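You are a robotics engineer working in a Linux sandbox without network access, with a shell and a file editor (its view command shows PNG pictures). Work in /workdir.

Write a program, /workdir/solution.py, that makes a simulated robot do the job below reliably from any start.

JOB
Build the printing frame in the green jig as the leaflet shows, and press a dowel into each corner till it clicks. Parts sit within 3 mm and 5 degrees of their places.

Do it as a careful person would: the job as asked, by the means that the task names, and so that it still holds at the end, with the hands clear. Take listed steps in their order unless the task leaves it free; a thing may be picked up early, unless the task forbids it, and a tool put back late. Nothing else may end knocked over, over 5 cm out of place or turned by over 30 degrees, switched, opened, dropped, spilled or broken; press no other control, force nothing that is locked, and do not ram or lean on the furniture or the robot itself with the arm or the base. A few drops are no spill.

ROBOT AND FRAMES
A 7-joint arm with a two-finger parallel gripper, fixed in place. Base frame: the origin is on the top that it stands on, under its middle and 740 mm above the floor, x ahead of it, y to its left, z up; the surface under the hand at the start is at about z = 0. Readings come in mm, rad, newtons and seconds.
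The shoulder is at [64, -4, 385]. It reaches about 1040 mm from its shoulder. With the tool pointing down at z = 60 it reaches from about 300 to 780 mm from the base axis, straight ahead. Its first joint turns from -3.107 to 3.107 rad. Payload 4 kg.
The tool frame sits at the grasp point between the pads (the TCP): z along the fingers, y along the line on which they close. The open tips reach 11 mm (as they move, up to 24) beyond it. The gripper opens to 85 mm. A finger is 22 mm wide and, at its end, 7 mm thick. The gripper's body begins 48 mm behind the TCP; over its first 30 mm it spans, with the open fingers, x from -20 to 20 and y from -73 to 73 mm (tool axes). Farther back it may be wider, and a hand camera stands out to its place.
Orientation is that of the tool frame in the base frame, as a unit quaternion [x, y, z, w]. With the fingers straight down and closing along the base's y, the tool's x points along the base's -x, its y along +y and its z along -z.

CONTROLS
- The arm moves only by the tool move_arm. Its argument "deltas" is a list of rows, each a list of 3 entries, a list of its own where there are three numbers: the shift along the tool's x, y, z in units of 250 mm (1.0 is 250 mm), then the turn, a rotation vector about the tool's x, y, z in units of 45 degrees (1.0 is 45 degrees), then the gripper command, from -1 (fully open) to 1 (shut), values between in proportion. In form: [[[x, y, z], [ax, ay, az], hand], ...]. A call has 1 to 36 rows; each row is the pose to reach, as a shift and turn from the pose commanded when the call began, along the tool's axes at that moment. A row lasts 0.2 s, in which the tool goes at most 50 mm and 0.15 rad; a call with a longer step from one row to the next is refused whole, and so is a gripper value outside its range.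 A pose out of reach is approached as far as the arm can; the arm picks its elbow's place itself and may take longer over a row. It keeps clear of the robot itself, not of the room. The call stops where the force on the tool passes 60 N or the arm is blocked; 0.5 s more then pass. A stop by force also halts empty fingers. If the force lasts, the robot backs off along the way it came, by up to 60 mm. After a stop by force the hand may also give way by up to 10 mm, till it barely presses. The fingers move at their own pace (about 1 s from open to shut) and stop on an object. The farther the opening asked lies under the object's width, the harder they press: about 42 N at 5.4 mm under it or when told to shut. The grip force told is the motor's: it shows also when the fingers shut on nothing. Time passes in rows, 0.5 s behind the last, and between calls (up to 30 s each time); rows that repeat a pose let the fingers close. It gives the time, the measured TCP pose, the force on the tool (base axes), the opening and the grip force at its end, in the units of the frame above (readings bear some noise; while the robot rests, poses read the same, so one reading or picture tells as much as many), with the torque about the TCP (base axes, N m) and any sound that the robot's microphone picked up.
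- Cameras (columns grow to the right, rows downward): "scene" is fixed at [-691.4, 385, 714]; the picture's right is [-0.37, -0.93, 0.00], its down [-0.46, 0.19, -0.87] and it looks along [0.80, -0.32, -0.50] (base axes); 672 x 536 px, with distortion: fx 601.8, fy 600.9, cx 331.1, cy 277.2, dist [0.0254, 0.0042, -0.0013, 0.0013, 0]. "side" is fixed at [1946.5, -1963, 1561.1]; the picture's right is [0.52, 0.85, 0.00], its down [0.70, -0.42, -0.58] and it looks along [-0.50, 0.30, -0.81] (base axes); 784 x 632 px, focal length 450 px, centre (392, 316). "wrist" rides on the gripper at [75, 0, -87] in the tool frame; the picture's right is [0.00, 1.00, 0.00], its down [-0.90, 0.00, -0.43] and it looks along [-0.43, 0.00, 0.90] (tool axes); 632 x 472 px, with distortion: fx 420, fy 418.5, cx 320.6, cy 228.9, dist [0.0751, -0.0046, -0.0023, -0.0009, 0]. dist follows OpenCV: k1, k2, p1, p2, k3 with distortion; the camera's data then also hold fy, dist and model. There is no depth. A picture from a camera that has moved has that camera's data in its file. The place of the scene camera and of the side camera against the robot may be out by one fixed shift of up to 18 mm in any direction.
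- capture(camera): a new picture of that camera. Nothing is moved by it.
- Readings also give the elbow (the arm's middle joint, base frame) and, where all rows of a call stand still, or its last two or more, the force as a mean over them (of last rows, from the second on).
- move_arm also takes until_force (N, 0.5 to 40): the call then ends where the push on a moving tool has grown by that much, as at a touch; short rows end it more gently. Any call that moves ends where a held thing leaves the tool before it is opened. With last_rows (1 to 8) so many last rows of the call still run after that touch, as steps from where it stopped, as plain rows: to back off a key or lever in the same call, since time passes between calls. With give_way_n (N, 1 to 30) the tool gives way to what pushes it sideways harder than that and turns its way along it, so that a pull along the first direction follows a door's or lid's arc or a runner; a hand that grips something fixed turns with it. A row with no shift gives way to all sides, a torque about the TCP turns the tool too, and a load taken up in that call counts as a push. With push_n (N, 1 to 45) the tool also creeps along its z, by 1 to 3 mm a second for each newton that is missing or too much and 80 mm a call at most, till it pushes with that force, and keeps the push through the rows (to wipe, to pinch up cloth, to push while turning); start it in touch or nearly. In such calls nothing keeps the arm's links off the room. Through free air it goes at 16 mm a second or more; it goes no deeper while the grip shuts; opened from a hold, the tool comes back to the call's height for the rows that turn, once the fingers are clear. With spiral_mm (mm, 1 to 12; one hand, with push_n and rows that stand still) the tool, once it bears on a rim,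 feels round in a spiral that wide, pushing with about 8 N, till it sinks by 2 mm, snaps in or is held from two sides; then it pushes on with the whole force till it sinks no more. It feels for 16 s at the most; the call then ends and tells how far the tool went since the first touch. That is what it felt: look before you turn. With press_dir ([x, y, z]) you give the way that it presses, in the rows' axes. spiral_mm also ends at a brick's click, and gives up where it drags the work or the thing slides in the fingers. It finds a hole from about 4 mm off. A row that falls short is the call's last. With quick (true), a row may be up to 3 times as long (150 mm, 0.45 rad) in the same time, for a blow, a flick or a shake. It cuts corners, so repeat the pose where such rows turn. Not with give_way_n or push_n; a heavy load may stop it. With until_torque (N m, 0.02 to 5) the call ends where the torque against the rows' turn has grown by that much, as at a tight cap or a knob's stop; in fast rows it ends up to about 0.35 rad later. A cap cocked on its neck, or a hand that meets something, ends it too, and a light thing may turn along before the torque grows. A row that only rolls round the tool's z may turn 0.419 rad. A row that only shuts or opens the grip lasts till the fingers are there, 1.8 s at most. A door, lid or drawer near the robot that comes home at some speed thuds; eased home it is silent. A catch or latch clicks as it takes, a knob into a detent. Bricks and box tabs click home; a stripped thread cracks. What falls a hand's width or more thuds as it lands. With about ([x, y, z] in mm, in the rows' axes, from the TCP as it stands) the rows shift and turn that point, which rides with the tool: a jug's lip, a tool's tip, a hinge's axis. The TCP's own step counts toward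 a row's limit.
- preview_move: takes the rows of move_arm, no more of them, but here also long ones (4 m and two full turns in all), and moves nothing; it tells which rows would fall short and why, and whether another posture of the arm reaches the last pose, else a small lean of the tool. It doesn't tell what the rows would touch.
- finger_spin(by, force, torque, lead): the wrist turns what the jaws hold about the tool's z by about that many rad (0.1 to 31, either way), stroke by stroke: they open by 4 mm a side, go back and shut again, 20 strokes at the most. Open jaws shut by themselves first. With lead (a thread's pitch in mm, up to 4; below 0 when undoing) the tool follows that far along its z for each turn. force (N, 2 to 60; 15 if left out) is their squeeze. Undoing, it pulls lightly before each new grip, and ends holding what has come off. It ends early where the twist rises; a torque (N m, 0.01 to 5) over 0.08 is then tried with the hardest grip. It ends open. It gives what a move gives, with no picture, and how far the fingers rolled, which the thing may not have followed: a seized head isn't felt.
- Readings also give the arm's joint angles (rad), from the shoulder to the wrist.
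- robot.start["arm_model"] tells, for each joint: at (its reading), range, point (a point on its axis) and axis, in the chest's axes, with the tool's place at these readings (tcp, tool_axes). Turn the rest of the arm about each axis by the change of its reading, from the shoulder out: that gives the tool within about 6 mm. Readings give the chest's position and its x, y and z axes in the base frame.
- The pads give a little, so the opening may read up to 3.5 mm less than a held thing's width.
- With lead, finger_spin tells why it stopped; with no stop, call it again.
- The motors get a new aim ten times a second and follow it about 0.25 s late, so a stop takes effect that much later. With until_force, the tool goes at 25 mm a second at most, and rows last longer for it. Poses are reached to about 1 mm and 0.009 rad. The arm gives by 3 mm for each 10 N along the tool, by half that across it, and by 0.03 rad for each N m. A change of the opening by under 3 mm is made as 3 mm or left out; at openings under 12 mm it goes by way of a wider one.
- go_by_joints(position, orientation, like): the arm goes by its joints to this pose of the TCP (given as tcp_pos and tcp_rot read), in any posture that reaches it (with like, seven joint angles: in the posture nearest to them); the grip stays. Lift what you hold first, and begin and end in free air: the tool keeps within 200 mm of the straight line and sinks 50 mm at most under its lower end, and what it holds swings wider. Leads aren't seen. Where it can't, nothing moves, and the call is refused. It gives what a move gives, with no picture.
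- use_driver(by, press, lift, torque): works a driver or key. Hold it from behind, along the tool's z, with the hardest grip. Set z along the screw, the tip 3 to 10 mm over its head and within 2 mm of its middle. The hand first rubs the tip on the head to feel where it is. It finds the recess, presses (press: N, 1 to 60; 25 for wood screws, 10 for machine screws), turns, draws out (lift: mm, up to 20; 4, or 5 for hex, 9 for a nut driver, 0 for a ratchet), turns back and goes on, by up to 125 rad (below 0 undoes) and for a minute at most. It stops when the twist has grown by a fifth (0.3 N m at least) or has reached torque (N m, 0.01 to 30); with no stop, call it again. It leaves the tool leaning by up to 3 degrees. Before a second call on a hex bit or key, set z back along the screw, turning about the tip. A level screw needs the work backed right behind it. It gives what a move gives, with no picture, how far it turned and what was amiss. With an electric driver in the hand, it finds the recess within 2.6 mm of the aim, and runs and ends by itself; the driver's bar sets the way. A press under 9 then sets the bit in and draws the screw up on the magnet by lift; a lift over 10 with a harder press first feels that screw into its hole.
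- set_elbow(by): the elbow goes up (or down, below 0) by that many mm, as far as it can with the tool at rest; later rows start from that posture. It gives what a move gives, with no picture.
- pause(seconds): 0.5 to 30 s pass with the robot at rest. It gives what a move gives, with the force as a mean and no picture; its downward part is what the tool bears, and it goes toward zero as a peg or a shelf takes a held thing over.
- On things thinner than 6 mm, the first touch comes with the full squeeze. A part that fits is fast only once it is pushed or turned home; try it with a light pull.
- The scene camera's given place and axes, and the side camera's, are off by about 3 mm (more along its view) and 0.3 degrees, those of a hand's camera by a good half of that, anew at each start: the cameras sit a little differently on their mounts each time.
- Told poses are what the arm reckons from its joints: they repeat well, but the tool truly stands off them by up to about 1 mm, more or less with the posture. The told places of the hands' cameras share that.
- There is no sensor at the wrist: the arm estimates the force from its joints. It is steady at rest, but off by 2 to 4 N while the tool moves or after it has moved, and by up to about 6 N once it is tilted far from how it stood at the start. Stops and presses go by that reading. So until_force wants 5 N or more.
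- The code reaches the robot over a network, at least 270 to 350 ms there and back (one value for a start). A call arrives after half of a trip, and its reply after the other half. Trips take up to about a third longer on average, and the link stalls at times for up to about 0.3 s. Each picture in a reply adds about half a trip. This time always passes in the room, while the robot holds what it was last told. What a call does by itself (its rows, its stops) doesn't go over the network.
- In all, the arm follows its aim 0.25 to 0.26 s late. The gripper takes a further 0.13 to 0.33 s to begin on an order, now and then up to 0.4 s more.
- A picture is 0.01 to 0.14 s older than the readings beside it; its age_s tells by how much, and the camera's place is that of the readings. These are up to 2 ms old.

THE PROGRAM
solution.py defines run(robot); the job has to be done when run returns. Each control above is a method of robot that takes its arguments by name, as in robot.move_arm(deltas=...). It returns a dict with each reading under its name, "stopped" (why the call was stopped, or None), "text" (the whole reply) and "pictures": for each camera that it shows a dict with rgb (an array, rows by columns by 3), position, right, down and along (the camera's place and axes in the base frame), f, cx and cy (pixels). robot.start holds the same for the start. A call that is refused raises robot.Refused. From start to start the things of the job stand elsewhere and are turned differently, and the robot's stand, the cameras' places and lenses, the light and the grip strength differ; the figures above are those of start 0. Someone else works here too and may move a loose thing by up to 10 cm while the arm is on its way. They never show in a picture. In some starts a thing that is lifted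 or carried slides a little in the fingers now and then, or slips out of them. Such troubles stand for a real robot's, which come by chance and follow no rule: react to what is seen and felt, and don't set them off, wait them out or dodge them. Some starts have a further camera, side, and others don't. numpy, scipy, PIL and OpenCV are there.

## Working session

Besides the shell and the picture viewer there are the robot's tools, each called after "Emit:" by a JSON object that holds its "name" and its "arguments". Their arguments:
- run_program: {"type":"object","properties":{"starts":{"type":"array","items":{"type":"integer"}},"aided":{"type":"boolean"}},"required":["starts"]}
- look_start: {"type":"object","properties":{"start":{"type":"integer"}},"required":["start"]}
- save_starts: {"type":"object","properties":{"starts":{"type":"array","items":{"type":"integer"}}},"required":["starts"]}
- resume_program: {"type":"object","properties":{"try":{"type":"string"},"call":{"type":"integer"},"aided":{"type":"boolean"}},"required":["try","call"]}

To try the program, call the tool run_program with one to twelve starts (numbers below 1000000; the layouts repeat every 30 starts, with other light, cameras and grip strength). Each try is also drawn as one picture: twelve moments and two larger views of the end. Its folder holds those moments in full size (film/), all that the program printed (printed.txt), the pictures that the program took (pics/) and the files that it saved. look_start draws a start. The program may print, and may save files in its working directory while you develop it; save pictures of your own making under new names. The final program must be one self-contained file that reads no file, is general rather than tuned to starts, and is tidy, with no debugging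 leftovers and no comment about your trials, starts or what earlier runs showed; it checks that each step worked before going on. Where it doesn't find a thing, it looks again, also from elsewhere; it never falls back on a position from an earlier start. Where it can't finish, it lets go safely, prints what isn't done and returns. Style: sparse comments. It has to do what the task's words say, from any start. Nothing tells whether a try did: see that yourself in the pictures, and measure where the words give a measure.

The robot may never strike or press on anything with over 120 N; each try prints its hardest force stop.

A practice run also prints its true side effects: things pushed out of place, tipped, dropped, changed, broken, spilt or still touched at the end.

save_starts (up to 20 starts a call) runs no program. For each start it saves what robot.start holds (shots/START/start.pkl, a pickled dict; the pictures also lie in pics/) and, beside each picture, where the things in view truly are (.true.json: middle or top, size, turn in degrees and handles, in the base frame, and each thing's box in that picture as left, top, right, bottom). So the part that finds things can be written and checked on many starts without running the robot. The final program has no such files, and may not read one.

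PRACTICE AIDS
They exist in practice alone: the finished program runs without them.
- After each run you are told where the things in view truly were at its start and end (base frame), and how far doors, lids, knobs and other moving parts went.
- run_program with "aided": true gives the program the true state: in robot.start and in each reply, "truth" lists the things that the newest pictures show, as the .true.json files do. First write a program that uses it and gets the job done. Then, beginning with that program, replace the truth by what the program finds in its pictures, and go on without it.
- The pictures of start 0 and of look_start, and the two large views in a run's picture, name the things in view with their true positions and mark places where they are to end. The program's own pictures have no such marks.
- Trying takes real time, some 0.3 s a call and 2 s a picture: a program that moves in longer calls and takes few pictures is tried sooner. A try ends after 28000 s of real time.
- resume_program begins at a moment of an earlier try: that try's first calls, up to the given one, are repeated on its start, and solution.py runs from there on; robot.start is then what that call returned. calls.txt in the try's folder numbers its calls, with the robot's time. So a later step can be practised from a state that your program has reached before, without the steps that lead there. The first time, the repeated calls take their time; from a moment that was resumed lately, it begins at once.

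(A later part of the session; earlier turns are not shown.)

```bash
cd /workdir; python3 -c "
import pickle,json
for s in range(30):
    d=pickle.load(open(f'shots/{s}/start.pkl','rb'))
    T={}
    th=json.load(open(f'shots/{s}/pics/000_scene.true.json'))['things']
    print('==',s,d['tcp_pos'],d['tcp_rot'],d['joint angles'],list(d['pictures']),d['pictures']['scene']['position'],d['pictures']['wrist']['rgb'].shape,d['pictures']['wrist']['f'], d['chest position'])
    for t in th:
        print('    ',t['name'],t['centre'],t['size'],t['yaw'],t['tilt'])
" > /tmp/all.txt; head -c 29000 /tmp/all.txt
```

```text
== 0 [397.6, 370.5, 333.6] [0.0, 1.0, 0.0, 0.0] [0.724, 0.522, -0.173, 1.407, 0.091, 1.22, 2.238] ['scene', 'wrist', 'side'] [-691.4  385.   714. ] (472, 632, 3) 420.0 [0.1, -0.0, 384.9]
     frame jig [258.0, 201.0, 16.0] [350.0, 250.0, 31.0] -88.0 0
     long frame bar [-39.0, 315.0, 18.0] [300.0, 28.0, 24.0] 91.0 0
     short frame bar [596.0, 247.0, 18.0] [200.0, 28.0, 24.0] 95.0 0
     long frame bar [27.0, 316.0, 18.0] [300.0, 28.0, 24.0] 91.0 0
     short frame bar [658.0, 253.0, 18.0] [200.0, 28.0, 24.0] 95.0 0
     beech dowel [513.0, 187.0, 11.0] [10.0, 10.0, 34.0] 178.0 90
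     beech dowel [540.0, 345.0, 11.0] [10.0, 10.0, 34.0] 34.0 90
     beech dowel [559.0, 133.0, 11.0] [10.0, 10.0, 34.0] 63.0 90
     beech dowel [557.0, 174.0, 11.0] [10.0, 10.0, 34.0] 1.0 90
     frame leaflet [331.0, 508.0, 133.0] [420.0, 193.0, 265.0] -2.0 0
     dowel board [595.0, 247.0, 9.0] [180.0, 230.0, 18.0] 5.0 0
== 1 [542.3, 43.7, 339.0] [0.002, 1.0, 0.001, 0.001] [-0.449, 0.646, -0.942, 1.443, 0.525, 1.316, 2.611] ['scene', 'wrist', 'side'] [-288.   749.4  818.4] (472, 632, 3) 420.0 [-0.0, 0.0, 384.9]
     frame jig [429.0, -73.0, 16.0] [350.0, 250.0, 31.0] 60.0 0
     long frame bar [224.0, 254.0, 18.0] [300.0, 28.0, 24.0] 46.0 0
     short frame bar [687.0, -239.0, 18.0] [200.0, 28.0, 24.0] 30.0 0
     long frame bar [329.0, 276.0, 18.0] [300.0, 28.0, 24.0] -139.0 0
     short frame bar [702.0, -298.0, 18.0] [200.0, 28.0, 24.0] -149.0 0
     beech dowel [668.0, -211.0, 11.0] [10.0, 10.0, 34.0] -110.0 90
     beech dowel [707.0, -182.0, 11.0] [10.0, 10.0, 34.0] -79.0 90
     beech dowel [565.0, -236.0, 11.0] [10.0, 10.0, 34.0] -123.0 90
     beech dowel [719.0, -145.0, 23.0] [10.0, 10.0, 34.0] 30.0 0
     frame leaflet [661.0, 168.0, 133.0] [420.0, 193.0, 265.0] -44.0 0
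== 2 [399.3, 189.8, 262.4] [0.0, 1.0, 0.0, 0.0] [0.117, 0.424, -0.529, 1.902, 0.272, 0.885, 2.361] ['scene', 'wrist', 'side'] [  853.3 -2482.7  1534.5] (472, 632, 3) 420.0 [0.1, -0.1, 384.9]
     frame jig [435.0, -25.0, 16.0] [350.0, 250.0, 31.0] -45.0 0
     long frame bar [234.0, 237.0, 18.0] [300.0, 28.0, 24.0] 50.0 0
     short frame bar [676.0, -196.0, 18.0] [200.0, 28.0, 24.0] 42.0 0
     long frame bar [285.0, 195.0, 18.0] [300.0, 28.0, 24.0] 50.0 0
     short frame bar [708.0, -251.0, 18.0] [200.0, 28.0, 24.0] 50.0 0
     long bar board [260.0, 216.0, 3.0] [130.0, 320.0, 6.0] -40.0 0
     frame leaflet [655.0, 148.0, 133.0] [420.0, 193.0, 265.0] -41.0 0
== 3 [532.9, -108.5, 285.0] [0.001, 1.0, -0.001, 0.001] [0.257, 0.609, 0.782, 1.58, -0.459, 1.141, -2.513] ['scene', 'wrist', 'side'] [ 2403.3 -1070.1  1486.3] (472, 632, 3) 420.0 [-0.0, 0.0, 384.9]
     frame jig [351.0, 223.0, 16.0] [350.0, 250.0, 31.0] 77.0 0
     long frame bar [6.0, 330.0, 18.0] [300.0, 28.0, 24.0] 81.0 0
     short frame bar [622.0, 280.0, 18.0] [200.0, 28.0, 24.0] 86.0 0
     long frame bar [71.0, 320.0, 18.0] [300.0, 28.0, 24.0] 81.0 0
     short frame bar [670.0, 174.0, 18.0] [200.0, 28.0, 24.0] 94.0 0
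== 4 [518.1, 303.3, 292.1] [0.0, 1.0, -0.002, 0.001] [0.422, 0.682, -0.3, 1.283, 0.204, 1.206, 2.409] ['scene', 'wrist', 'side'] [ 2094.2 -1992.2  1358.9] (472, 632, 3) 420.0 [0.0, 0.0, 384.9]
     frame jig [325.0, 290.0, 16.0] [350.0, 250.0, 31.0] 0.0 0
     long frame bar [-7.0, 337.0, 18.0] [300.0, 28.0, 24.0] 82.0 0
     short frame bar [651.0, 216.0, 18.0] [200.0, 28.0, 24.0] 107.0 0
     long frame bar [59.0, 328.0, 18.0] [300.0, 28.0, 24.0] 82.0 0
     short frame bar [699.0, 341.0, 18.0] [200.0, 28.0, 24.0] -97.0 0
     beech dowel [705.0, 216.0, 11.0] [10.0, 10.0, 34.0] 51.0 90
     beech dowel [510.0, 190.0, 5.0] [10.0, 10.0, 34.0] 10.0 90
     beech dowel [571.0, 326.0, 5.0] [10.0, 10.0, 34.0] 110.0 90
     beech dowel [613.0, 221.0, 11.0] [10.0, 10.0, 34.0] 105.0 90
     dowel board [650.0, 216.0, 9.0] [180.0, 230.0, 18.0] 17.0 0
     frame leaflet [365.0, 541.0, 133.0] [420.0, 193.0, 265.0] -2.0 0
== 5 [482.4, 184.8, 347.2] [0.0, 1.0, 0.001, 0.0] [-0.045, 0.508, -0.712, 1.513, 0.342, 1.246, 2.428] ['scene', 'wrist', 'side'] [ 1297.9 -2334.8  1434.5] (472, 632, 3) 420.0 [0.0, 0.0, 384.7]
     frame jig [506.0, -95.0, 16.0] [350.0, 250.0, 31.0] -45.0 0
     long frame bar [308.0, 154.0, 18.0] [300.0, 28.0, 24.0] 43.0 0
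     short frame bar [713.0, -302.0, 18.0] [200.0, 28.0, 24.0] 43.0 0
     long frame bar [353.0, 106.0, 18.0] [300.0, 28.0, 24.0] 43.0 0
     short frame bar [755.0, -347.0, 18.0] [200.0, 28.0, 24.0] 43.0 0
     beech dowel [721.0, -174.0, 11.0] [10.0, 10.0, 34.0] -49.0 90
     beech dowel [771.0, -199.0, 11.0] [10.0, 10.0, 34.0] -105.0 90
     long bar board [330.0, 130.0, 3.0] [130.0, 320.0, 6.0] -47.0 0
     frame leaflet [747.0, 53.0, 133.0] [420.0, 193.0, 265.0] -43.0 0
== 6 [105.5, 428.2, 262.1] [0.0, 1.0, 0.001, 0.0] [1.381, 0.452, -0.113, 1.78, 0.061, 0.911, 1.621] ['scene', 'wrist', 'side'] [-633.9  447.3  812.1] (472, 632, 3) 420.0 [0.0, -0.1, 384.9]
     frame jig [325.0, 290.0, 16.0] [350.0, 250.0, 31.0] 0.0 0
     long frame bar [-12.0, 417.0, 18.0] [300.0, 28.0, 24.0] -69.0 0
     short frame bar [609.0, 315.0, 18.0] [200.0, 28.0, 24.0] 94.0 0
     long frame bar [85.0, 322.0, 18.0] [300.0, 28.0, 24.0] 90.0 0
     short frame bar [692.0, 301.0, 18.0] [200.0, 28.0, 24.0] 88.0 0
     beech dowel [578.0, 176.0, 5.0] [10.0, 10.0, 34.0] -83.0 90
     beech dowel [524.0, 257.0, 8.0] [10.0, 10.0, 34.0] 117.0 100
     beech dowel [522.0, 283.0, 5.0] [10.0, 10.0, 34.0] -171.0 90
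     long bar board [52.0, 322.0, 3.0] [130.0, 320.0, 6.0] 0.0 0
     frame leaflet [380.0, 581.0, 133.0] [420.0, 193.0, 265.0] -5.0 0
== 7 [-77.4, 472.3, 341.6] [-0.001, 1.0, 0.0, 0.0] [1.719, 0.496, -0.209, 1.424, 0.105, 1.23, 1.203] ['scene', 'wrist', 'side'] [-665.2 -124.1  726.8] (472, 632, 3) 420.0 [-0.0, 0.2, 384.8]
     frame jig [139.0, 408.0, 16.0] [350.0, 250.0, 31.0] -30.0 0
     long frame bar [-165.0, 249.0, 18.0] [300.0, 28.0, 24.0] 129.0 0
     short frame bar [279.0, 776.0, 18.0] [200.0, 28.0, 24.0] 14.0 7
     long frame bar [-114.0, 291.0, 18.0] [300.0, 28.0, 24.0] 129.0 0
     short frame bar [431.0, 623.0, 18.0] [200.0, 28.0, 24.0] 131.0 0
     beech dowel [424.0, 546.0, 5.0] [10.0, 10.0, 34.0] 150.0 90
     beech dowel [318.0, 487.0, 5.0] [10.0, 10.0, 34.0] -141.0 90
     beech dowel [369.0, 503.0, 5.0] [10.0, 10.0, 34.0] 132.0 90
     beech dowel [174.0, 665.0, 11.0] [10.0, 10.0, 34.0] 46.0 90
     frame leaflet [-94.0, 663.0, 133.0] [420.0, 193.0, 265.0] 45.0 0
     long bar board [-139.0, 270.0, 3.0] [130.0, 320.0, 6.0] 39.0 0
== 8 [458.0, -174.7, 339.7] [0.0, 1.0, 0.0, 0.0] [0.04, 0.398, 0.648, 1.653, -0.255, 1.176, -2.473] ['scene', 'wrist', 'side'] [-563.   450.1  593.9] (472, 632, 3) 420.0 [0.0, 0.0, 384.6]
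     frame jig [375.0, 240.0, 16.0] [350.0, 250.0, 31.0] 0.0 0
     long frame bar [65.0, 313.0, 18.0] [300.0, 28.0, 24.0] 91.0 0
     short frame bar [676.0, 235.0, 18.0] [200.0, 28.0, 24.0] 90.0 0
     long frame bar [131.0, 314.0, 18.0] [300.0, 28.0, 24.0] 91.0 0
     short frame bar [724.0, 199.0, 18.0] [200.0, 28.0, 24.0] -91.0 0
     beech dowel [673.0, 111.0, 9.0] [10.0, 10.0, 34.0] -61.0 75
     beech dowel [637.0, 126.0, 11.0] [10.0, 10.0, 34.0] -39.0 90
     beech dowel [775.0, 329.0, 8.0] [10.0, 10.0, 34.0] 52.0 103
== 9 [539.1, 69.4, 250.2] [0.0, 1.0, 0.0, 0.0] [-0.4, 0.773, -0.941, 1.59, 0.674, 1.133, 2.436] ['scene', 'wrist', 'side'] [ 226.3 -491.7  695.3] (472, 632, 3) 420.0 [-0.1, 0.0, 384.8]
     frame jig [435.0, -25.0, 16.0] [350.0, 250.0, 31.0] -45.0 0
     long frame bar [222.0, 252.0, 18.0] [300.0, 28.0, 24.0] 35.0 0
     short frame bar [645.0, -250.0, 18.0] [200.0, 28.0, 24.0] 41.0 0
     long frame bar [260.0, 198.0, 18.0] [300.0, 28.0, 24.0] 35.0 0
     short frame bar [686.0, -297.0, 18.0] [200.0, 28.0, 24.0] 41.0 0
     beech dowel [601.0, -140.0, 5.0] [10.0, 10.0, 34.0] -20.0 90
     beech dowel [554.0, -280.0, 11.0] [10.0, 10.0, 34.0] -73.0 90
     beech dowel [505.0, -306.0, 5.0] [10.0, 10.0, 34.0] 38.0 90
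     beech dowel [642.0, -110.0, 5.0] [10.0, 10.0, 34.0] 99.0 90
     frame leaflet [680.0, 128.0, 133.0] [420.0, 193.0, 265.0] -41.0 0
     dowel board [644.0, -250.0, 9.0] [180.0, 230.0, 18.0] -49.0 0
     long bar board [241.0, 225.0, 3.0] [130.0, 320.0, 6.0] -55.0 0
== 10 [380.5, 330.8, 311.1] [-0.001, 1.0, 0.0, 0.0] [0.693, 0.454, -0.154, 1.595, 0.075, 1.098, 2.276] ['scene', 'wrist', 'side'] [2542.2 -630.1 1312.1] (472, 632, 3) 420.0 [0.0, 0.0, 384.8]
     frame jig [325.0, 178.0, 16.0] [350.0, 250.0, 31.0] -82.0 0
     long frame bar [-14.0, 315.0, 18.0] [300.0, 28.0, 24.0] 94.0 0
     short frame bar [619.0, 235.0, 18.0] [200.0, 28.0, 24.0] 91.0 0
     long frame bar [52.0, 319.0, 18.0] [300.0, 28.0, 24.0] 94.0 0
     short frame bar [681.0, 236.0, 18.0] [200.0, 28.0, 24.0] 91.0 0
     beech dowel [724.0, 115.0, 5.0] [10.0, 10.0, 34.0] 174.0 90
     beech dowel [552.0, 379.0, 5.0] [10.0, 10.0, 34.0] -72.0 90
     beech dowel [487.0, 173.0, 5.0] [10.0, 10.0, 34.0] -178.0 90
     beech dowel [579.0, 76.0, 5.0] [10.0, 10.0, 34.0] -99.0 90
     frame leaflet [373.0, 549.0, 133.0] [420.0, 193.0, 265.0] 0.0 0
     dowel board [618.0, 235.0, 9.0] [180.0, 230.0, 18.0] 1.0 0
== 11 [262.9, 472.6, 321.1] [0.001, 1.0, 0.001, 0.0] [1.141, 0.552, -0.037, 1.386, 0.019, 1.203, 1.963] ['scene', 'wrist', 'side'] [2604.1 -515.7 1182.5] (472, 632, 3) 420.0 [-0.0, -0.0, 384.6]
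     frame jig [304.0, 241.0, 16.0] [350.0, 250.0, 31.0] -93.0 0
     long frame bar [15.0, 343.0, 18.0] [300.0, 28.0, 24.0] 95.0 0
     short frame bar [632.0, 288.0, 18.0] [200.0, 28.0, 24.0] 90.0 0
     long frame bar [80.0, 348.0, 18.0] [300.0, 28.0, 24.0] 95.0 0
     short frame bar [728.0, 313.0, 17.0] [200.0, 28.0, 24.0] -104.0 10
     beech dowel [528.0, 416.0, 5.0] [10.0, 10.0, 34.0] 93.0 90
     beech dowel [593.0, 296.0, 11.0] [10.0, 10.0, 34.0] -35.0 90
     frame leaflet [379.0, 552.0, 133.0] [420.0, 193.0, 265.0] -4.0 0
     long bar board [47.0, 345.0, 3.0] [130.0, 320.0, 6.0] 5.0 0
== 12 [540.4, 61.4, 327.7] [0.001, 1.0, 0.001, 0.001] [-0.429, 0.675, -0.984, 1.466, 0.571, 1.302, 2.539] ['scene', 'wrist', 'side'] [ 397.2 -482.4  547. ] (472, 632, 3) 420.0 [0.0, 0.2, 384.8]
     frame jig [325.0, 240.0, 16.0] [350.0, 250.0, 31.0] 0.0 0
     long frame bar [15.0, 307.0, 18.0] [300.0, 28.0, 24.0] 95.0 0
     short frame bar [614.0, 284.0, 18.0] [200.0, 28.0, 24.0] 86.0 0
     long frame bar [81.0, 312.0, 18.0] [300.0, 28.0, 24.0] 95.0 0
     short frame bar [676.0, 280.0, 18.0] [200.0, 28.0, 24.0] 86.0 0
     beech dowel [506.0, 356.0, 5.0] [10.0, 10.0, 34.0] -4.0 90
     beech dowel [583.0, 325.0, 11.0] [10.0, 10.0, 34.0] 41.0 90
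     beech dowel [549.0, 184.0, 11.0] [10.0, 10.0, 34.0] 73.0 90
     beech dowel [652.0, 159.0, 9.0] [10.0, 10.0, 34.0] -121.0 106
     dowel board [613.0, 284.0, 9.0] [180.0, 230.0, 18.0] -4.0 0
== 13 [502.2, 206.9, 345.7] [0.0, 1.0, 0.0, -0.001] [0.044, 0.56, -0.654, 1.415, 0.344, 1.283, 2.419] ['scene', 'wrist', 'side'] [ 2236.6 -1983.2  1238.6] (472, 632, 3) 420.0 [0.0, 0.1, 384.9]
     frame jig [333.0, 219.0, 16.0] [350.0, 250.0, 31.0] -97.0 0
     long frame bar [-11.0, 351.0, 18.0] [300.0, 28.0, 24.0] 89.0 0
     short frame bar [596.0, 180.0, 18.0] [200.0, 28.0, 24.0] 96.0 0
     long frame bar [55.0, 350.0, 18.0] [300.0, 28.0, 24.0] 89.0 0
     short frame bar [719.0, 289.0, 18.0] [200.0, 28.0, 24.0] -108.0 9
     beech dowel [666.0, 144.0, 5.0] [10.0, 10.0, 34.0] 71.0 90
     beech dowel [535.0, 160.0, 5.0] [10.0, 10.0, 34.0] -74.0 90
     beech dowel [639.0, 419.0, 5.0] [10.0, 10.0, 34.0] -45.0 90
     beech dowel [544.0, 406.0, 9.0] [10.0, 10.0, 34.0] 115.0 73
     dowel board [625.0, 285.0, 9.0] [180.0, 230.0, 18.0] 0.0 0
     frame leaflet [391.0, 558.0, 133.0] [420.0, 193.0, 265.0] -1.0 0
== 14 [534.6, -122.1, 297.7] [0.0, 1.0, 0.0, 0.0] [0.23, 0.609, 0.798, 1.539, -0.457, 1.187, -2.492] ['scene', 'wrist', 'side'] [ 2397.5 -1606.9  1333.3] (472, 632, 3) 420.0 [0.0, -0.0, 384.9]
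     frame jig [325.0, 290.0, 16.0] [350.0, 250.0, 31.0] 0.0 0
     long frame bar [-22.0, 359.0, 18.0] [300.0, 28.0, 24.0] 91.0 0
     short frame bar [636.0, 300.0, 18.0] [200.0, 28.0, 24.0] 84.0 0
     long frame bar [44.0, 360.0, 18.0] [300.0, 28.0, 24.0] 91.0 0
     short frame bar [704.0, 311.0, 18.0] [200.0, 28.0, 24.0] 83.0 0
== 15 [542.3, 38.9, 317.4] [0.0, 1.0, 0.001, 0.001] [-0.48, 0.689, -0.986, 1.487, 0.586, 1.279, 2.573] ['scene', 'wrist', 'side'] [ 1266.7 -2407.7  1235.2] (472, 632, 3) 420.0 [0.1, -0.0, 384.7]
     frame jig [435.0, -25.0, 16.0] [350.0, 250.0, 31.0] -45.0 0
     long frame bar [230.0, 252.0, 18.0] [300.0, 28.0, 24.0] 52.0 0
     short frame bar [644.0, -241.0, 18.0] [200.0, 28.0, 24.0] 45.0 0
     long frame bar [282.0, 211.0, 18.0] [300.0, 28.0, 24.0] 52.0 0
     short frame bar [688.0, -285.0, 18.0] [200.0, 28.0, 24.0] 45.0 0
     beech dowel [527.0, -211.0, 5.0] [10.0, 10.0, 34.0] 148.0 90
     beech dowel [619.0, -217.0, 11.0] [10.0, 10.0, 34.0] -29.0 90
     beech dowel [660.0, -103.0, 11.0] [10.0, 10.0, 34.0] -50.0 90
     frame leaflet [679.0, 118.0, 133.0] [420.0, 193.0, 265.0] -38.0 0
     dowel board [643.0, -240.0, 9.0] [180.0, 230.0, 18.0] -45.0 0
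== 16 [541.6, 45.1, 312.1] [0.0, 1.0, 0.0, 0.001] [-0.475, 0.705, -1.005, 1.496, 0.609, 1.276, 2.543] ['scene', 'wrist', 'side'] [397.2 489.5 535.6] (472, 632, 3) 420.0 [-0.0, 0.1, 384.7]
     frame jig [325.0, 290.0, 16.0] [350.0, 250.0, 31.0] 0.0 0
     long frame bar [9.0, 352.0, 18.0] [300.0, 28.0, 24.0] 84.0 0
     short frame bar [632.0, 334.0, 18.0] [200.0, 28.0, 24.0] 94.0 0
     long frame bar [75.0, 345.0, 18.0] [300.0, 28.0, 24.0] 84.0 0
     short frame bar [710.0, 298.0, 18.0] [200.0, 28.0, 24.0] 97.0 0
     beech dowel [515.0, 323.0, 5.0] [10.0, 10.0, 34.0] -137.0 90
     beech dowel [674.0, 212.0, 11.0] [10.0, 10.0, 34.0] -46.0 90
     beech dowel [539.0, 268.0, 5.0] [10.0, 10.0, 34.0] -167.0 90
     beech dowel [565.0, 435.0, 5.0] [10.0, 10.0, 34.0] 67.0 90
     dowel board [647.0, 291.0, 9.0] [180.0, 230.0, 18.0] 7.0 0
== 17 [201.4, 413.4, 331.7] [0.001, 1.0, 0.0, 0.0] [1.161, 0.377, -0.11, 1.641, 0.045, 1.126, 1.859] ['scene', 'wrist', 'side'] [ 393.6 -488.   698.3] (472, 632, 3) 420.0 [-0.1, -0.0, 384.8]
     frame jig [379.0, 223.0, 16.0] [350.0, 250.0, 31.0] -89.0 0
     long frame bar [-7.0, 365.0, 18.0] [300.0, 28.0, 24.0] 97.0 0
     short frame bar [627.0, 334.0, 18.0] [200.0, 28.0, 24.0] 89.0 0
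     long frame bar [51.0, 481.0, 18.0] [300.0, 28.0, 24.0] -93.0 0
     short frame bar [689.0, 333.0, 18.0] [200.0, 28.0, 24.0] 89.0 0
     beech dowel [595.0, 378.0, 11.0] [10.0, 10.0, 34.0] 85.0 90
     beech dowel [612.0, 215.0, 10.0] [10.0, 10.0, 34.0] -118.0 109
     beech dowel [592.0, 267.0, 11.0] [10.0, 10.0, 34.0] 16.0 90
     beech dowel [745.0, 320.0, 5.0] [10.0, 10.0, 34.0] -151.0 90
     frame leaflet [342.0, 593.0, 133.0] [420.0, 193.0, 265.0] -1.0 0
     long bar board [26.0, 370.0, 3.0] [130.0, 320.0, 6.0] 7.0 0
== 18 [487.5, 242.3, 264.9] [0.001, 1.0, 0.001, 0.001] [0.253, 0.606, -0.417, 1.555, 0.271, 1.037, 2.398] ['scene', 'wrist', 'side'] [ 55.9 498.5 693.1] (472, 632, 3) 420.0 [-0.1, 0.1, 384.7]
     frame jig [275.0, 290.0, 16.0] [350.0, 250.0, 31.0] 0.0 0
     long frame bar [-72.0, 425.0, 18.0] [300.0, 28.0, 24.0] 94.0 0
     short frame bar [577.0, 296.0, 18.0] [200.0, 28.0, 24.0] 90.0 0
     long frame bar [13.0, 339.0, 18.0] [300.0, 28.0, 24.0] 89.0 0
     short frame bar [635.0, 184.0, 18.0] [200.0, 28.0, 24.0] -86.0 0
     beech dowel [489.0, 274.0, 11.0] [10.0, 10.0, 34.0] -14.0 90
     beech dowel [478.0, 168.0, 5.0] [10.0, 10.0, 34.0] -13.0 90
     beech dowel [471.0, 214.0, 5.0] [10.0, 10.0, 34.0] -178.0 90
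     beech dowel [458.0, 410.0, 5.0] [10.0, 10.0, 34.0] -12.0 90
     dowel board [576.0, 296.0, 9.0] [180.0, 230.0, 18.0] 0.0 0
     frame leaflet [387.0, 576.0, 133.0] [420.0, 193.0, 265.0] -2.0 0
== 19 [542.6, -27.5, 325.2] [0.0, 1.0, 0.0, 0.0] [0.67, 0.845, 1.443, 1.524, -0.838, 1.506, -2.361] ['scene', 'wrist', 'side'] [2521.6 -965.5 1276. ] (472, 632, 3) 420.0 [-0.0, 0.3, 384.8]
     frame jig [298.0, 214.0, 16.0] [350.0, 250.0, 31.0] -86.0 0
     long frame bar [-53.0, 334.0, 18.0] [300.0, 28.0, 24.0] 83.0 0
     short frame bar [595.0, 400.0, 18.0] [200.0, 28.0, 24.0] 164.0 0
     long frame bar [13.0, 326.0, 18.0] [300.0, 28.0, 24.0] 83.0 0
     short frame bar [667.0, 191.0, 12.0] [200.0, 28.0, 24.0] -103.0 0
     beech dowel [598.0, 245.0, 11.0] [10.0, 10.0, 34.0] -159.0 90
     beech dowel [488.0, 205.0, 11.0] [10.0, 10.0, 34.0] 45.0 90
== 20 [345.5, 407.1, 337.6] [0.001, 1.0, 0.001, 0.001] [0.89, 0.503, -0.108, 1.417, 0.056, 1.222, 2.138] ['scene', 'wrist', 'side'] [ 2469.  -1338.2  1441.5] (472, 632, 3) 420.0 [-0.1, -0.1, 384.7]
     frame jig [375.0, 290.0, 16.0] [350.0, 250.0, 31.0] 0.0 0
     long frame bar [38.0, 351.0, 18.0] [300.0, 28.0, 24.0] 91.0 0
     short frame bar [746.0, 330.0, 18.0] [200.0, 28.0, 24.0] 11.0 0
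     long frame bar [104.0, 352.0, 18.0] [300.0, 28.0, 24.0] 91.0 0
     short frame bar [747.0, 164.0, 18.0] [200.0, 28.0, 24.0] -85.0 0
     beech dowel [607.0, 256.0, 23.0] [10.0, 10.0, 34.0] -90.0 0
     beech dowel [658.0, 261.0, 11.0] [10.0, 10.0, 34.0] -41.0 90
     beech dowel [623.0, 390.0, 11.0] [10.0, 10.0, 34.0] -119.0 90
     frame leaflet [402.0, 536.0, 133.0] [420.0, 193.0, 265.0] -1.0 0
     long bar board [71.0, 351.0, 3.0] [130.0, 320.0, 6.0] 1.0 0
== 21 [341.3, 426.8, 298.5] [0.0, 1.0, 0.0, 0.0] [0.899, 0.574, -0.145, 1.433, 0.086, 1.14, 2.086] ['scene', 'wrist', 'side'] [ 2301.4 -2343.4  1437.1] (472, 632, 3) 420.0 [0.1, 0.1, 384.7]
     frame jig [346.0, 211.0, 16.0] [350.0, 250.0, 31.0] 77.0 0
     long frame bar [6.0, 351.0, 18.0] [300.0, 28.0, 24.0] 87.0 0
     short frame bar [657.0, 325.0, 18.0] [200.0, 28.0, 24.0] 106.0 0
     long frame bar [72.0, 348.0, 18.0] [300.0, 28.0, 24.0] 87.0 0
     short frame bar [710.0, 406.0, 18.0] [200.0, 28.0, 24.0] 118.0 0
     beech dowel [532.0, 161.0, 5.0] [10.0, 10.0, 34.0] 19.0 90
     beech dowel [603.0, 393.0, 11.0] [10.0, 10.0, 34.0] 34.0 90
     beech dowel [529.0, 221.0, 5.0] [10.0, 10.0, 34.0] 176.0 90
     beech dowel [626.0, 297.0, 11.0] [10.0, 10.0, 34.0] 25.0 90
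     frame leaflet [359.0, 587.0, 133.0] [420.0, 193.0, 265.0] -3.0 0
     long bar board [39.0, 350.0, 3.0] [130.0, 320.0, 6.0] -3.0 0
     dowel board [656.0, 325.0, 9.0] [180.0, 230.0, 18.0] 16.0 0
== 22 [403.8, 363.8, 337.5] [0.001, 1.0, 0.0, 0.0] [0.714, 0.515, -0.159, 1.401, 0.082, 1.23, 2.262] ['scene', 'wrist', 'side'] [2644.3 -877.9 1268.2] (472, 632, 3) 420.0 [-0.1, 0.0, 384.7]
     frame jig [375.0, 290.0, 16.0] [350.0, 250.0, 31.0] 0.0 0
     long frame bar [46.0, 360.0, 18.0] [300.0, 28.0, 24.0] 83.0 0
     short frame bar [690.0, 172.0, 18.0] [200.0, 28.0, 24.0] -104.0 0
     long frame bar [111.0, 353.0, 18.0] [300.0, 28.0, 24.0] 83.0 0
     short frame bar [769.0, 277.0, 18.0] [200.0, 28.0, 24.0] 86.0 0
     beech dowel [615.0, 239.0, 11.0] [10.0, 10.0, 34.0] -172.0 90
     beech dowel [702.0, 306.0, 11.0] [10.0, 10.0, 34.0] 34.0 90
     beech dowel [703.0, 409.0, 8.0] [10.0, 10.0, 34.0] 43.0 101
     beech dowel [610.0, 373.0, 8.0] [10.0, 10.0, 34.0] 116.0 77
     frame leaflet [406.0, 569.0, 133.0] [420.0, 193.0, 265.0] 4.0 0
     dowel board [706.0, 281.0, 9.0] [180.0, 230.0, 18.0] -4.0 0
== 23 [-68.8, 454.7, 258.3] [-0.001, 1.0, 0.0, 0.0] [1.689, 0.55, -0.236, 1.637, 0.148, 0.972, 1.168] ['scene', 'wrist', 'side'] [2620.1  578.5 1502.3] (472, 632, 3) 420.0 [0.1, -0.0, 384.9]
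     frame jig [25.0, 435.0, 16.0] [350.0, 250.0, 31.0] 45.0 0
     long frame bar [-309.0, 273.0, 18.0] [300.0, 28.0, 24.0] 158.0 6
     short frame bar [259.0, 637.0, 18.0] [200.0, 28.0, 24.0] 130.0 0
     long frame bar [-174.0, 287.0, 18.0] [300.0, 28.0, 24.0] 139.0 0
     short frame bar [316.0, 697.0, 18.0] [200.0, 28.0, 24.0] -36.0 0
     beech dowel [200.0, 544.0, 5.0] [10.0, 10.0, 34.0] -153.0 90
     beech dowel [273.0, 566.0, 11.0] [10.0, 10.0, 34.0] 94.0 90
     beech dowel [237.0, 606.0, 11.0] [10.0, 10.0, 34.0] -9.0 90
     frame leaflet [-97.0, 745.0, 133.0] [420.0, 193.0, 265.0] 45.0 0
     long bar board [-196.0, 263.0, 3.0] [130.0, 320.0, 6.0] 49.0 0
     dowel board [258.0, 636.0, 9.0] [180.0, 230.0, 18.0] 40.0 0
== 24 [557.6, 253.9, 273.5] [0.0, 1.0, 0.0, 0.0] [0.206, 0.757, -0.511, 1.265, 0.368, 1.21, 2.412] ['scene', 'wrist', 'side'] [  565.5 -2692.   1549.9] (472, 632, 3) 420.0 [-0.0, 0.1, 384.9]
     frame jig [506.0, -95.0, 16.0] [350.0, 250.0, 31.0] -45.0 0
     long frame bar [304.0, 165.0, 18.0] [300.0, 28.0, 24.0] 37.0 0
     short frame bar [707.0, -318.0, 18.0] [200.0, 28.0, 24.0] 42.0 0
     long frame bar [344.0, 113.0, 18.0] [300.0, 28.0, 24.0] 37.0 0
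     short frame bar [748.0, -364.0, 18.0] [200.0, 28.0, 24.0] 42.0 0
     frame leaflet [724.0, 47.0, 133.0] [420.0, 193.0, 265.0] -48.0 0
     long bar board [324.0, 139.0, 3.0] [130.0, 320.0, 6.0] -53.0 0
== 25 [395.8, 372.0, 259.4] [0.0, 1.0, 0.0, 0.001] [0.794, 0.593, -0.065, 1.534, 0.044, 1.016, 2.272] ['scene', 'wrist', 'side'] [ 2371.5 -1211.6  1590.5] (472, 632, 3) 420.0 [0.0, 0.0, 384.9]
     frame jig [375.0, 290.0, 16.0] [350.0, 250.0, 31.0] 0.0 0
     long frame bar [41.0, 356.0, 18.0] [300.0, 28.0, 24.0] 89.0 0
     short frame bar [684.0, 255.0, 18.0] [200.0, 28.0, 24.0] 84.0 0
     long frame bar [107.0, 355.0, 18.0] [300.0, 28.0, 24.0] 89.0 0
     short frame bar [746.0, 249.0, 18.0] [200.0, 28.0, 24.0] 84.0 0
     beech dowel [581.0, 232.0, 5.0] [10.0, 10.0, 34.0] 158.0 90
     beech dowel [568.0, 327.0, 5.0] [10.0, 10.0, 34.0] -14.0 90
     beech dowel [656.0, 312.0, 11.0] [10.0, 10.0, 34.0] 27.0 90
     beech dowel [651.0, 352.0, 11.0] [10.0, 10.0, 34.0] -16.0 90
     frame leaflet [401.0, 588.0, 133.0] [420.0, 193.0, 265.0] 1.0 0
     dowel board [683.0, 256.0, 9.0] [180.0, 230.0, 18.0] -6.0 0
     long bar board [74.0, 356.0, 3.0] [130.0, 320.0, 6.0] -1.0 0
== 26 [485.3, 244.1, 354.2] [0.0, 1.0, 0.001, 0.0] [0.25, 0.513, -0.438, 1.398, 0.218, 1.279, 2.442] ['scene', 'wrist', 'side'] [-434.9  555.3  790.3] (472, 632, 3) 420.0 [0.0, -0.1, 384.8]
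     frame jig [382.0, 260.0, 16.0] [350.0, 250.0, 31.0] -91.0 0
     long frame bar [22.0, 323.0, 18.0] [300.0, 28.0, 24.0] 89.0 0
     short frame bar [626.0, 285.0, 18.0] [200.0, 28.0, 24.0] 90.0 0
     long frame bar [88.0, 322.0, 18.0] [300.0, 28.0, 24.0] 89.0 0
     short frame bar [688.0, 285.0, 18.0] [200.0, 28.0, 24.0] 90.0 0
     beech dowel [585.0, 223.0, 11.0] [10.0, 10.0, 34.0] -20.0 90
     beech dowel [545.0, 120.0, 5.0] [10.0, 10.0, 34.0] 73.0 90
     beech dowel [539.0, 411.0, 5.0] [10.0, 10.0, 34.0] 87.0 90
     beech dowel [568.0, 399.0, 11.0] [10.0, 10.0, 34.0] 8.0 90
     dowel board [625.0, 285.0, 9.0] [180.0, 230.0, 18.0] 0.0 0
     frame leaflet [372.0, 571.0, 133.0] [420.0, 193.0, 265.0] 2.0 0
== 27 [463.8, -112.5, 348.8] [0.0, 1.0, 0.0, 0.0] [0.349, 0.396, 0.88, 1.689, -0.325, 1.211, -2.532] ['scene', 'wrist', 'side'] [2719.7 -360.9 1030.6] (472, 632, 3) 420.0 [-0.0, 0.1, 384.7]
     frame jig [384.0, 112.0, 16.0] [350.0, 250.0, 31.0] 79.0 0
     long frame bar [31.0, 360.0, 16.0] [300.0, 28.0, 24.0] 89.0 18
     short frame bar [681.0, 210.0, 18.0] [200.0, 28.0, 24.0] 94.0 0
     long frame bar [145.0, 371.0, 18.0] [300.0, 28.0, 24.0] -93.0 0
     short frame bar [743.0, 214.0, 18.0] [200.0, 28.0, 24.0] 94.0 0
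     beech dowel [651.0, 161.0, 11.0] [10.0, 10.0, 34.0] 56.0 90
     beech dowel [594.0, 208.0, 11.0] [10.0, 10.0, 34.0] 6.0 90
     beech dowel [712.0, 359.0, 5.0] [10.0, 10.0, 34.0] -69.0 90
== 28 [276.2, 368.1, 350.9] [0.0, 1.0, 0.001, 0.0] [0.981, 0.333, -0.075, 1.639, 0.026, 1.168, 2.08] ['scene', 'wrist', 'side'] [ 2249.9 -1947.3  1272.7] (472, 632, 3) 420.0 [0.1, -0.0, 384.8]
     frame jig [325.0, 290.0, 16.0] [350.0, 250.0, 31.0] 0.0 0
     long frame bar [-4.0, 351.0, 18.0] [300.0, 28.0, 24.0] 90.0 0
     short frame bar [626.0, 285.0, 18.0] [200.0, 28.0, 24.0] 90.0 0
     long frame bar [62.0, 351.0, 18.0] [300.0, 28.0, 24.0] 90.0 0
     short frame bar [688.0, 285.0, 18.0] [200.0, 28.0, 24.0] 90.0 0
     beech dowel [573.0, 177.0, 11.0] [10.0, 10.0, 34.0] 123.0 90
     beech dowel [613.0, 407.0, 9.0] [10.0, 10.0, 34.0] 62.0 106
     beech dowel [530.0, 391.0, 10.0] [10.0, 10.0, 34.0] -154.0 72
     beech dowel [528.0, 240.0, 9.0] [10.0, 10.0, 34.0] -157.0 106
     frame leaflet [373.0, 540.0, 133.0] [420.0, 193.0, 265.0] 3.0 0
     long bar board [29.0, 351.0, 3.0] [130.0, 320.0, 6.0] 0.0 0
== 29 [424.4, 131.6, 333.1] [0.001, 1.0, 0.0, 0.0] [-0.253, 0.372, -0.803, 1.778, 0.295, 1.117, 2.494] ['scene', 'wrist', 'side'] [ 2470.  -1963.9  1538.3] (472, 632, 3) 420.0 [0.0, -0.2, 384.8]
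     frame jig [369.0, 250.0, 16.0] [350.0, 250.0, 31.0] -86.0 0
     long frame bar [-12.0, 347.0, 18.0] [300.0, 28.0, 24.0] 74.0 0
     short frame bar [626.0, 285.0, 18.0] [200.0, 28.0, 24.0] 90.0 0
     long frame bar [52.0, 329.0, 18.0] [300.0, 28.0, 24.0] 74.0 0
     short frame bar [688.0, 285.0, 18.0] [200.0, 28.0, 24.0] 90.0 0
     beech dowel [519.0, 239.0, 5.0] [10.0, 10.0, 34.0] 152.0 90
     beech dowel [547.0, 177.0, 11.0] [10.0, 10.0, 34.0] 35.0 90
     beech dowel [528.0, 407.0, 5.0] [10.0, 10.0, 34.0] 133.0 90
     beech dowel [560.0, 360.0, 23.0] [10.0, 10.0, 34.0] 90.0 0
     dowel board [625.0, 285.0, 9.0] [180.0, 230.0, 18.0] 0.0 0
```

```bash
cd /workdir; mkdir -p v; python3 -c "
import cv2,numpy as np
for cam in ['scene','wrist']:
  for g in range(3):
    ims=[cv2.resize(cv2.imread(f'shots/{s}/pics/000_{cam}.png'),(480,370),interpolation=cv2.INTER_AREA) for s in range(g*12,min(30,g*12+12))]
    for i,im in enumerate(ims): cv2.putText(im,str(g*12+i),(5,25),0,0.9,(0,255,255),2)
    while len(ims)<12: ims.append(ims[0]*0)
    cv2.imwrite(f'v/{cam}{g}.png',np.vstack([np.hstack(ims[i*4:i*4+4]) for i in range(3)]))
"
```

```text
(no output)
```

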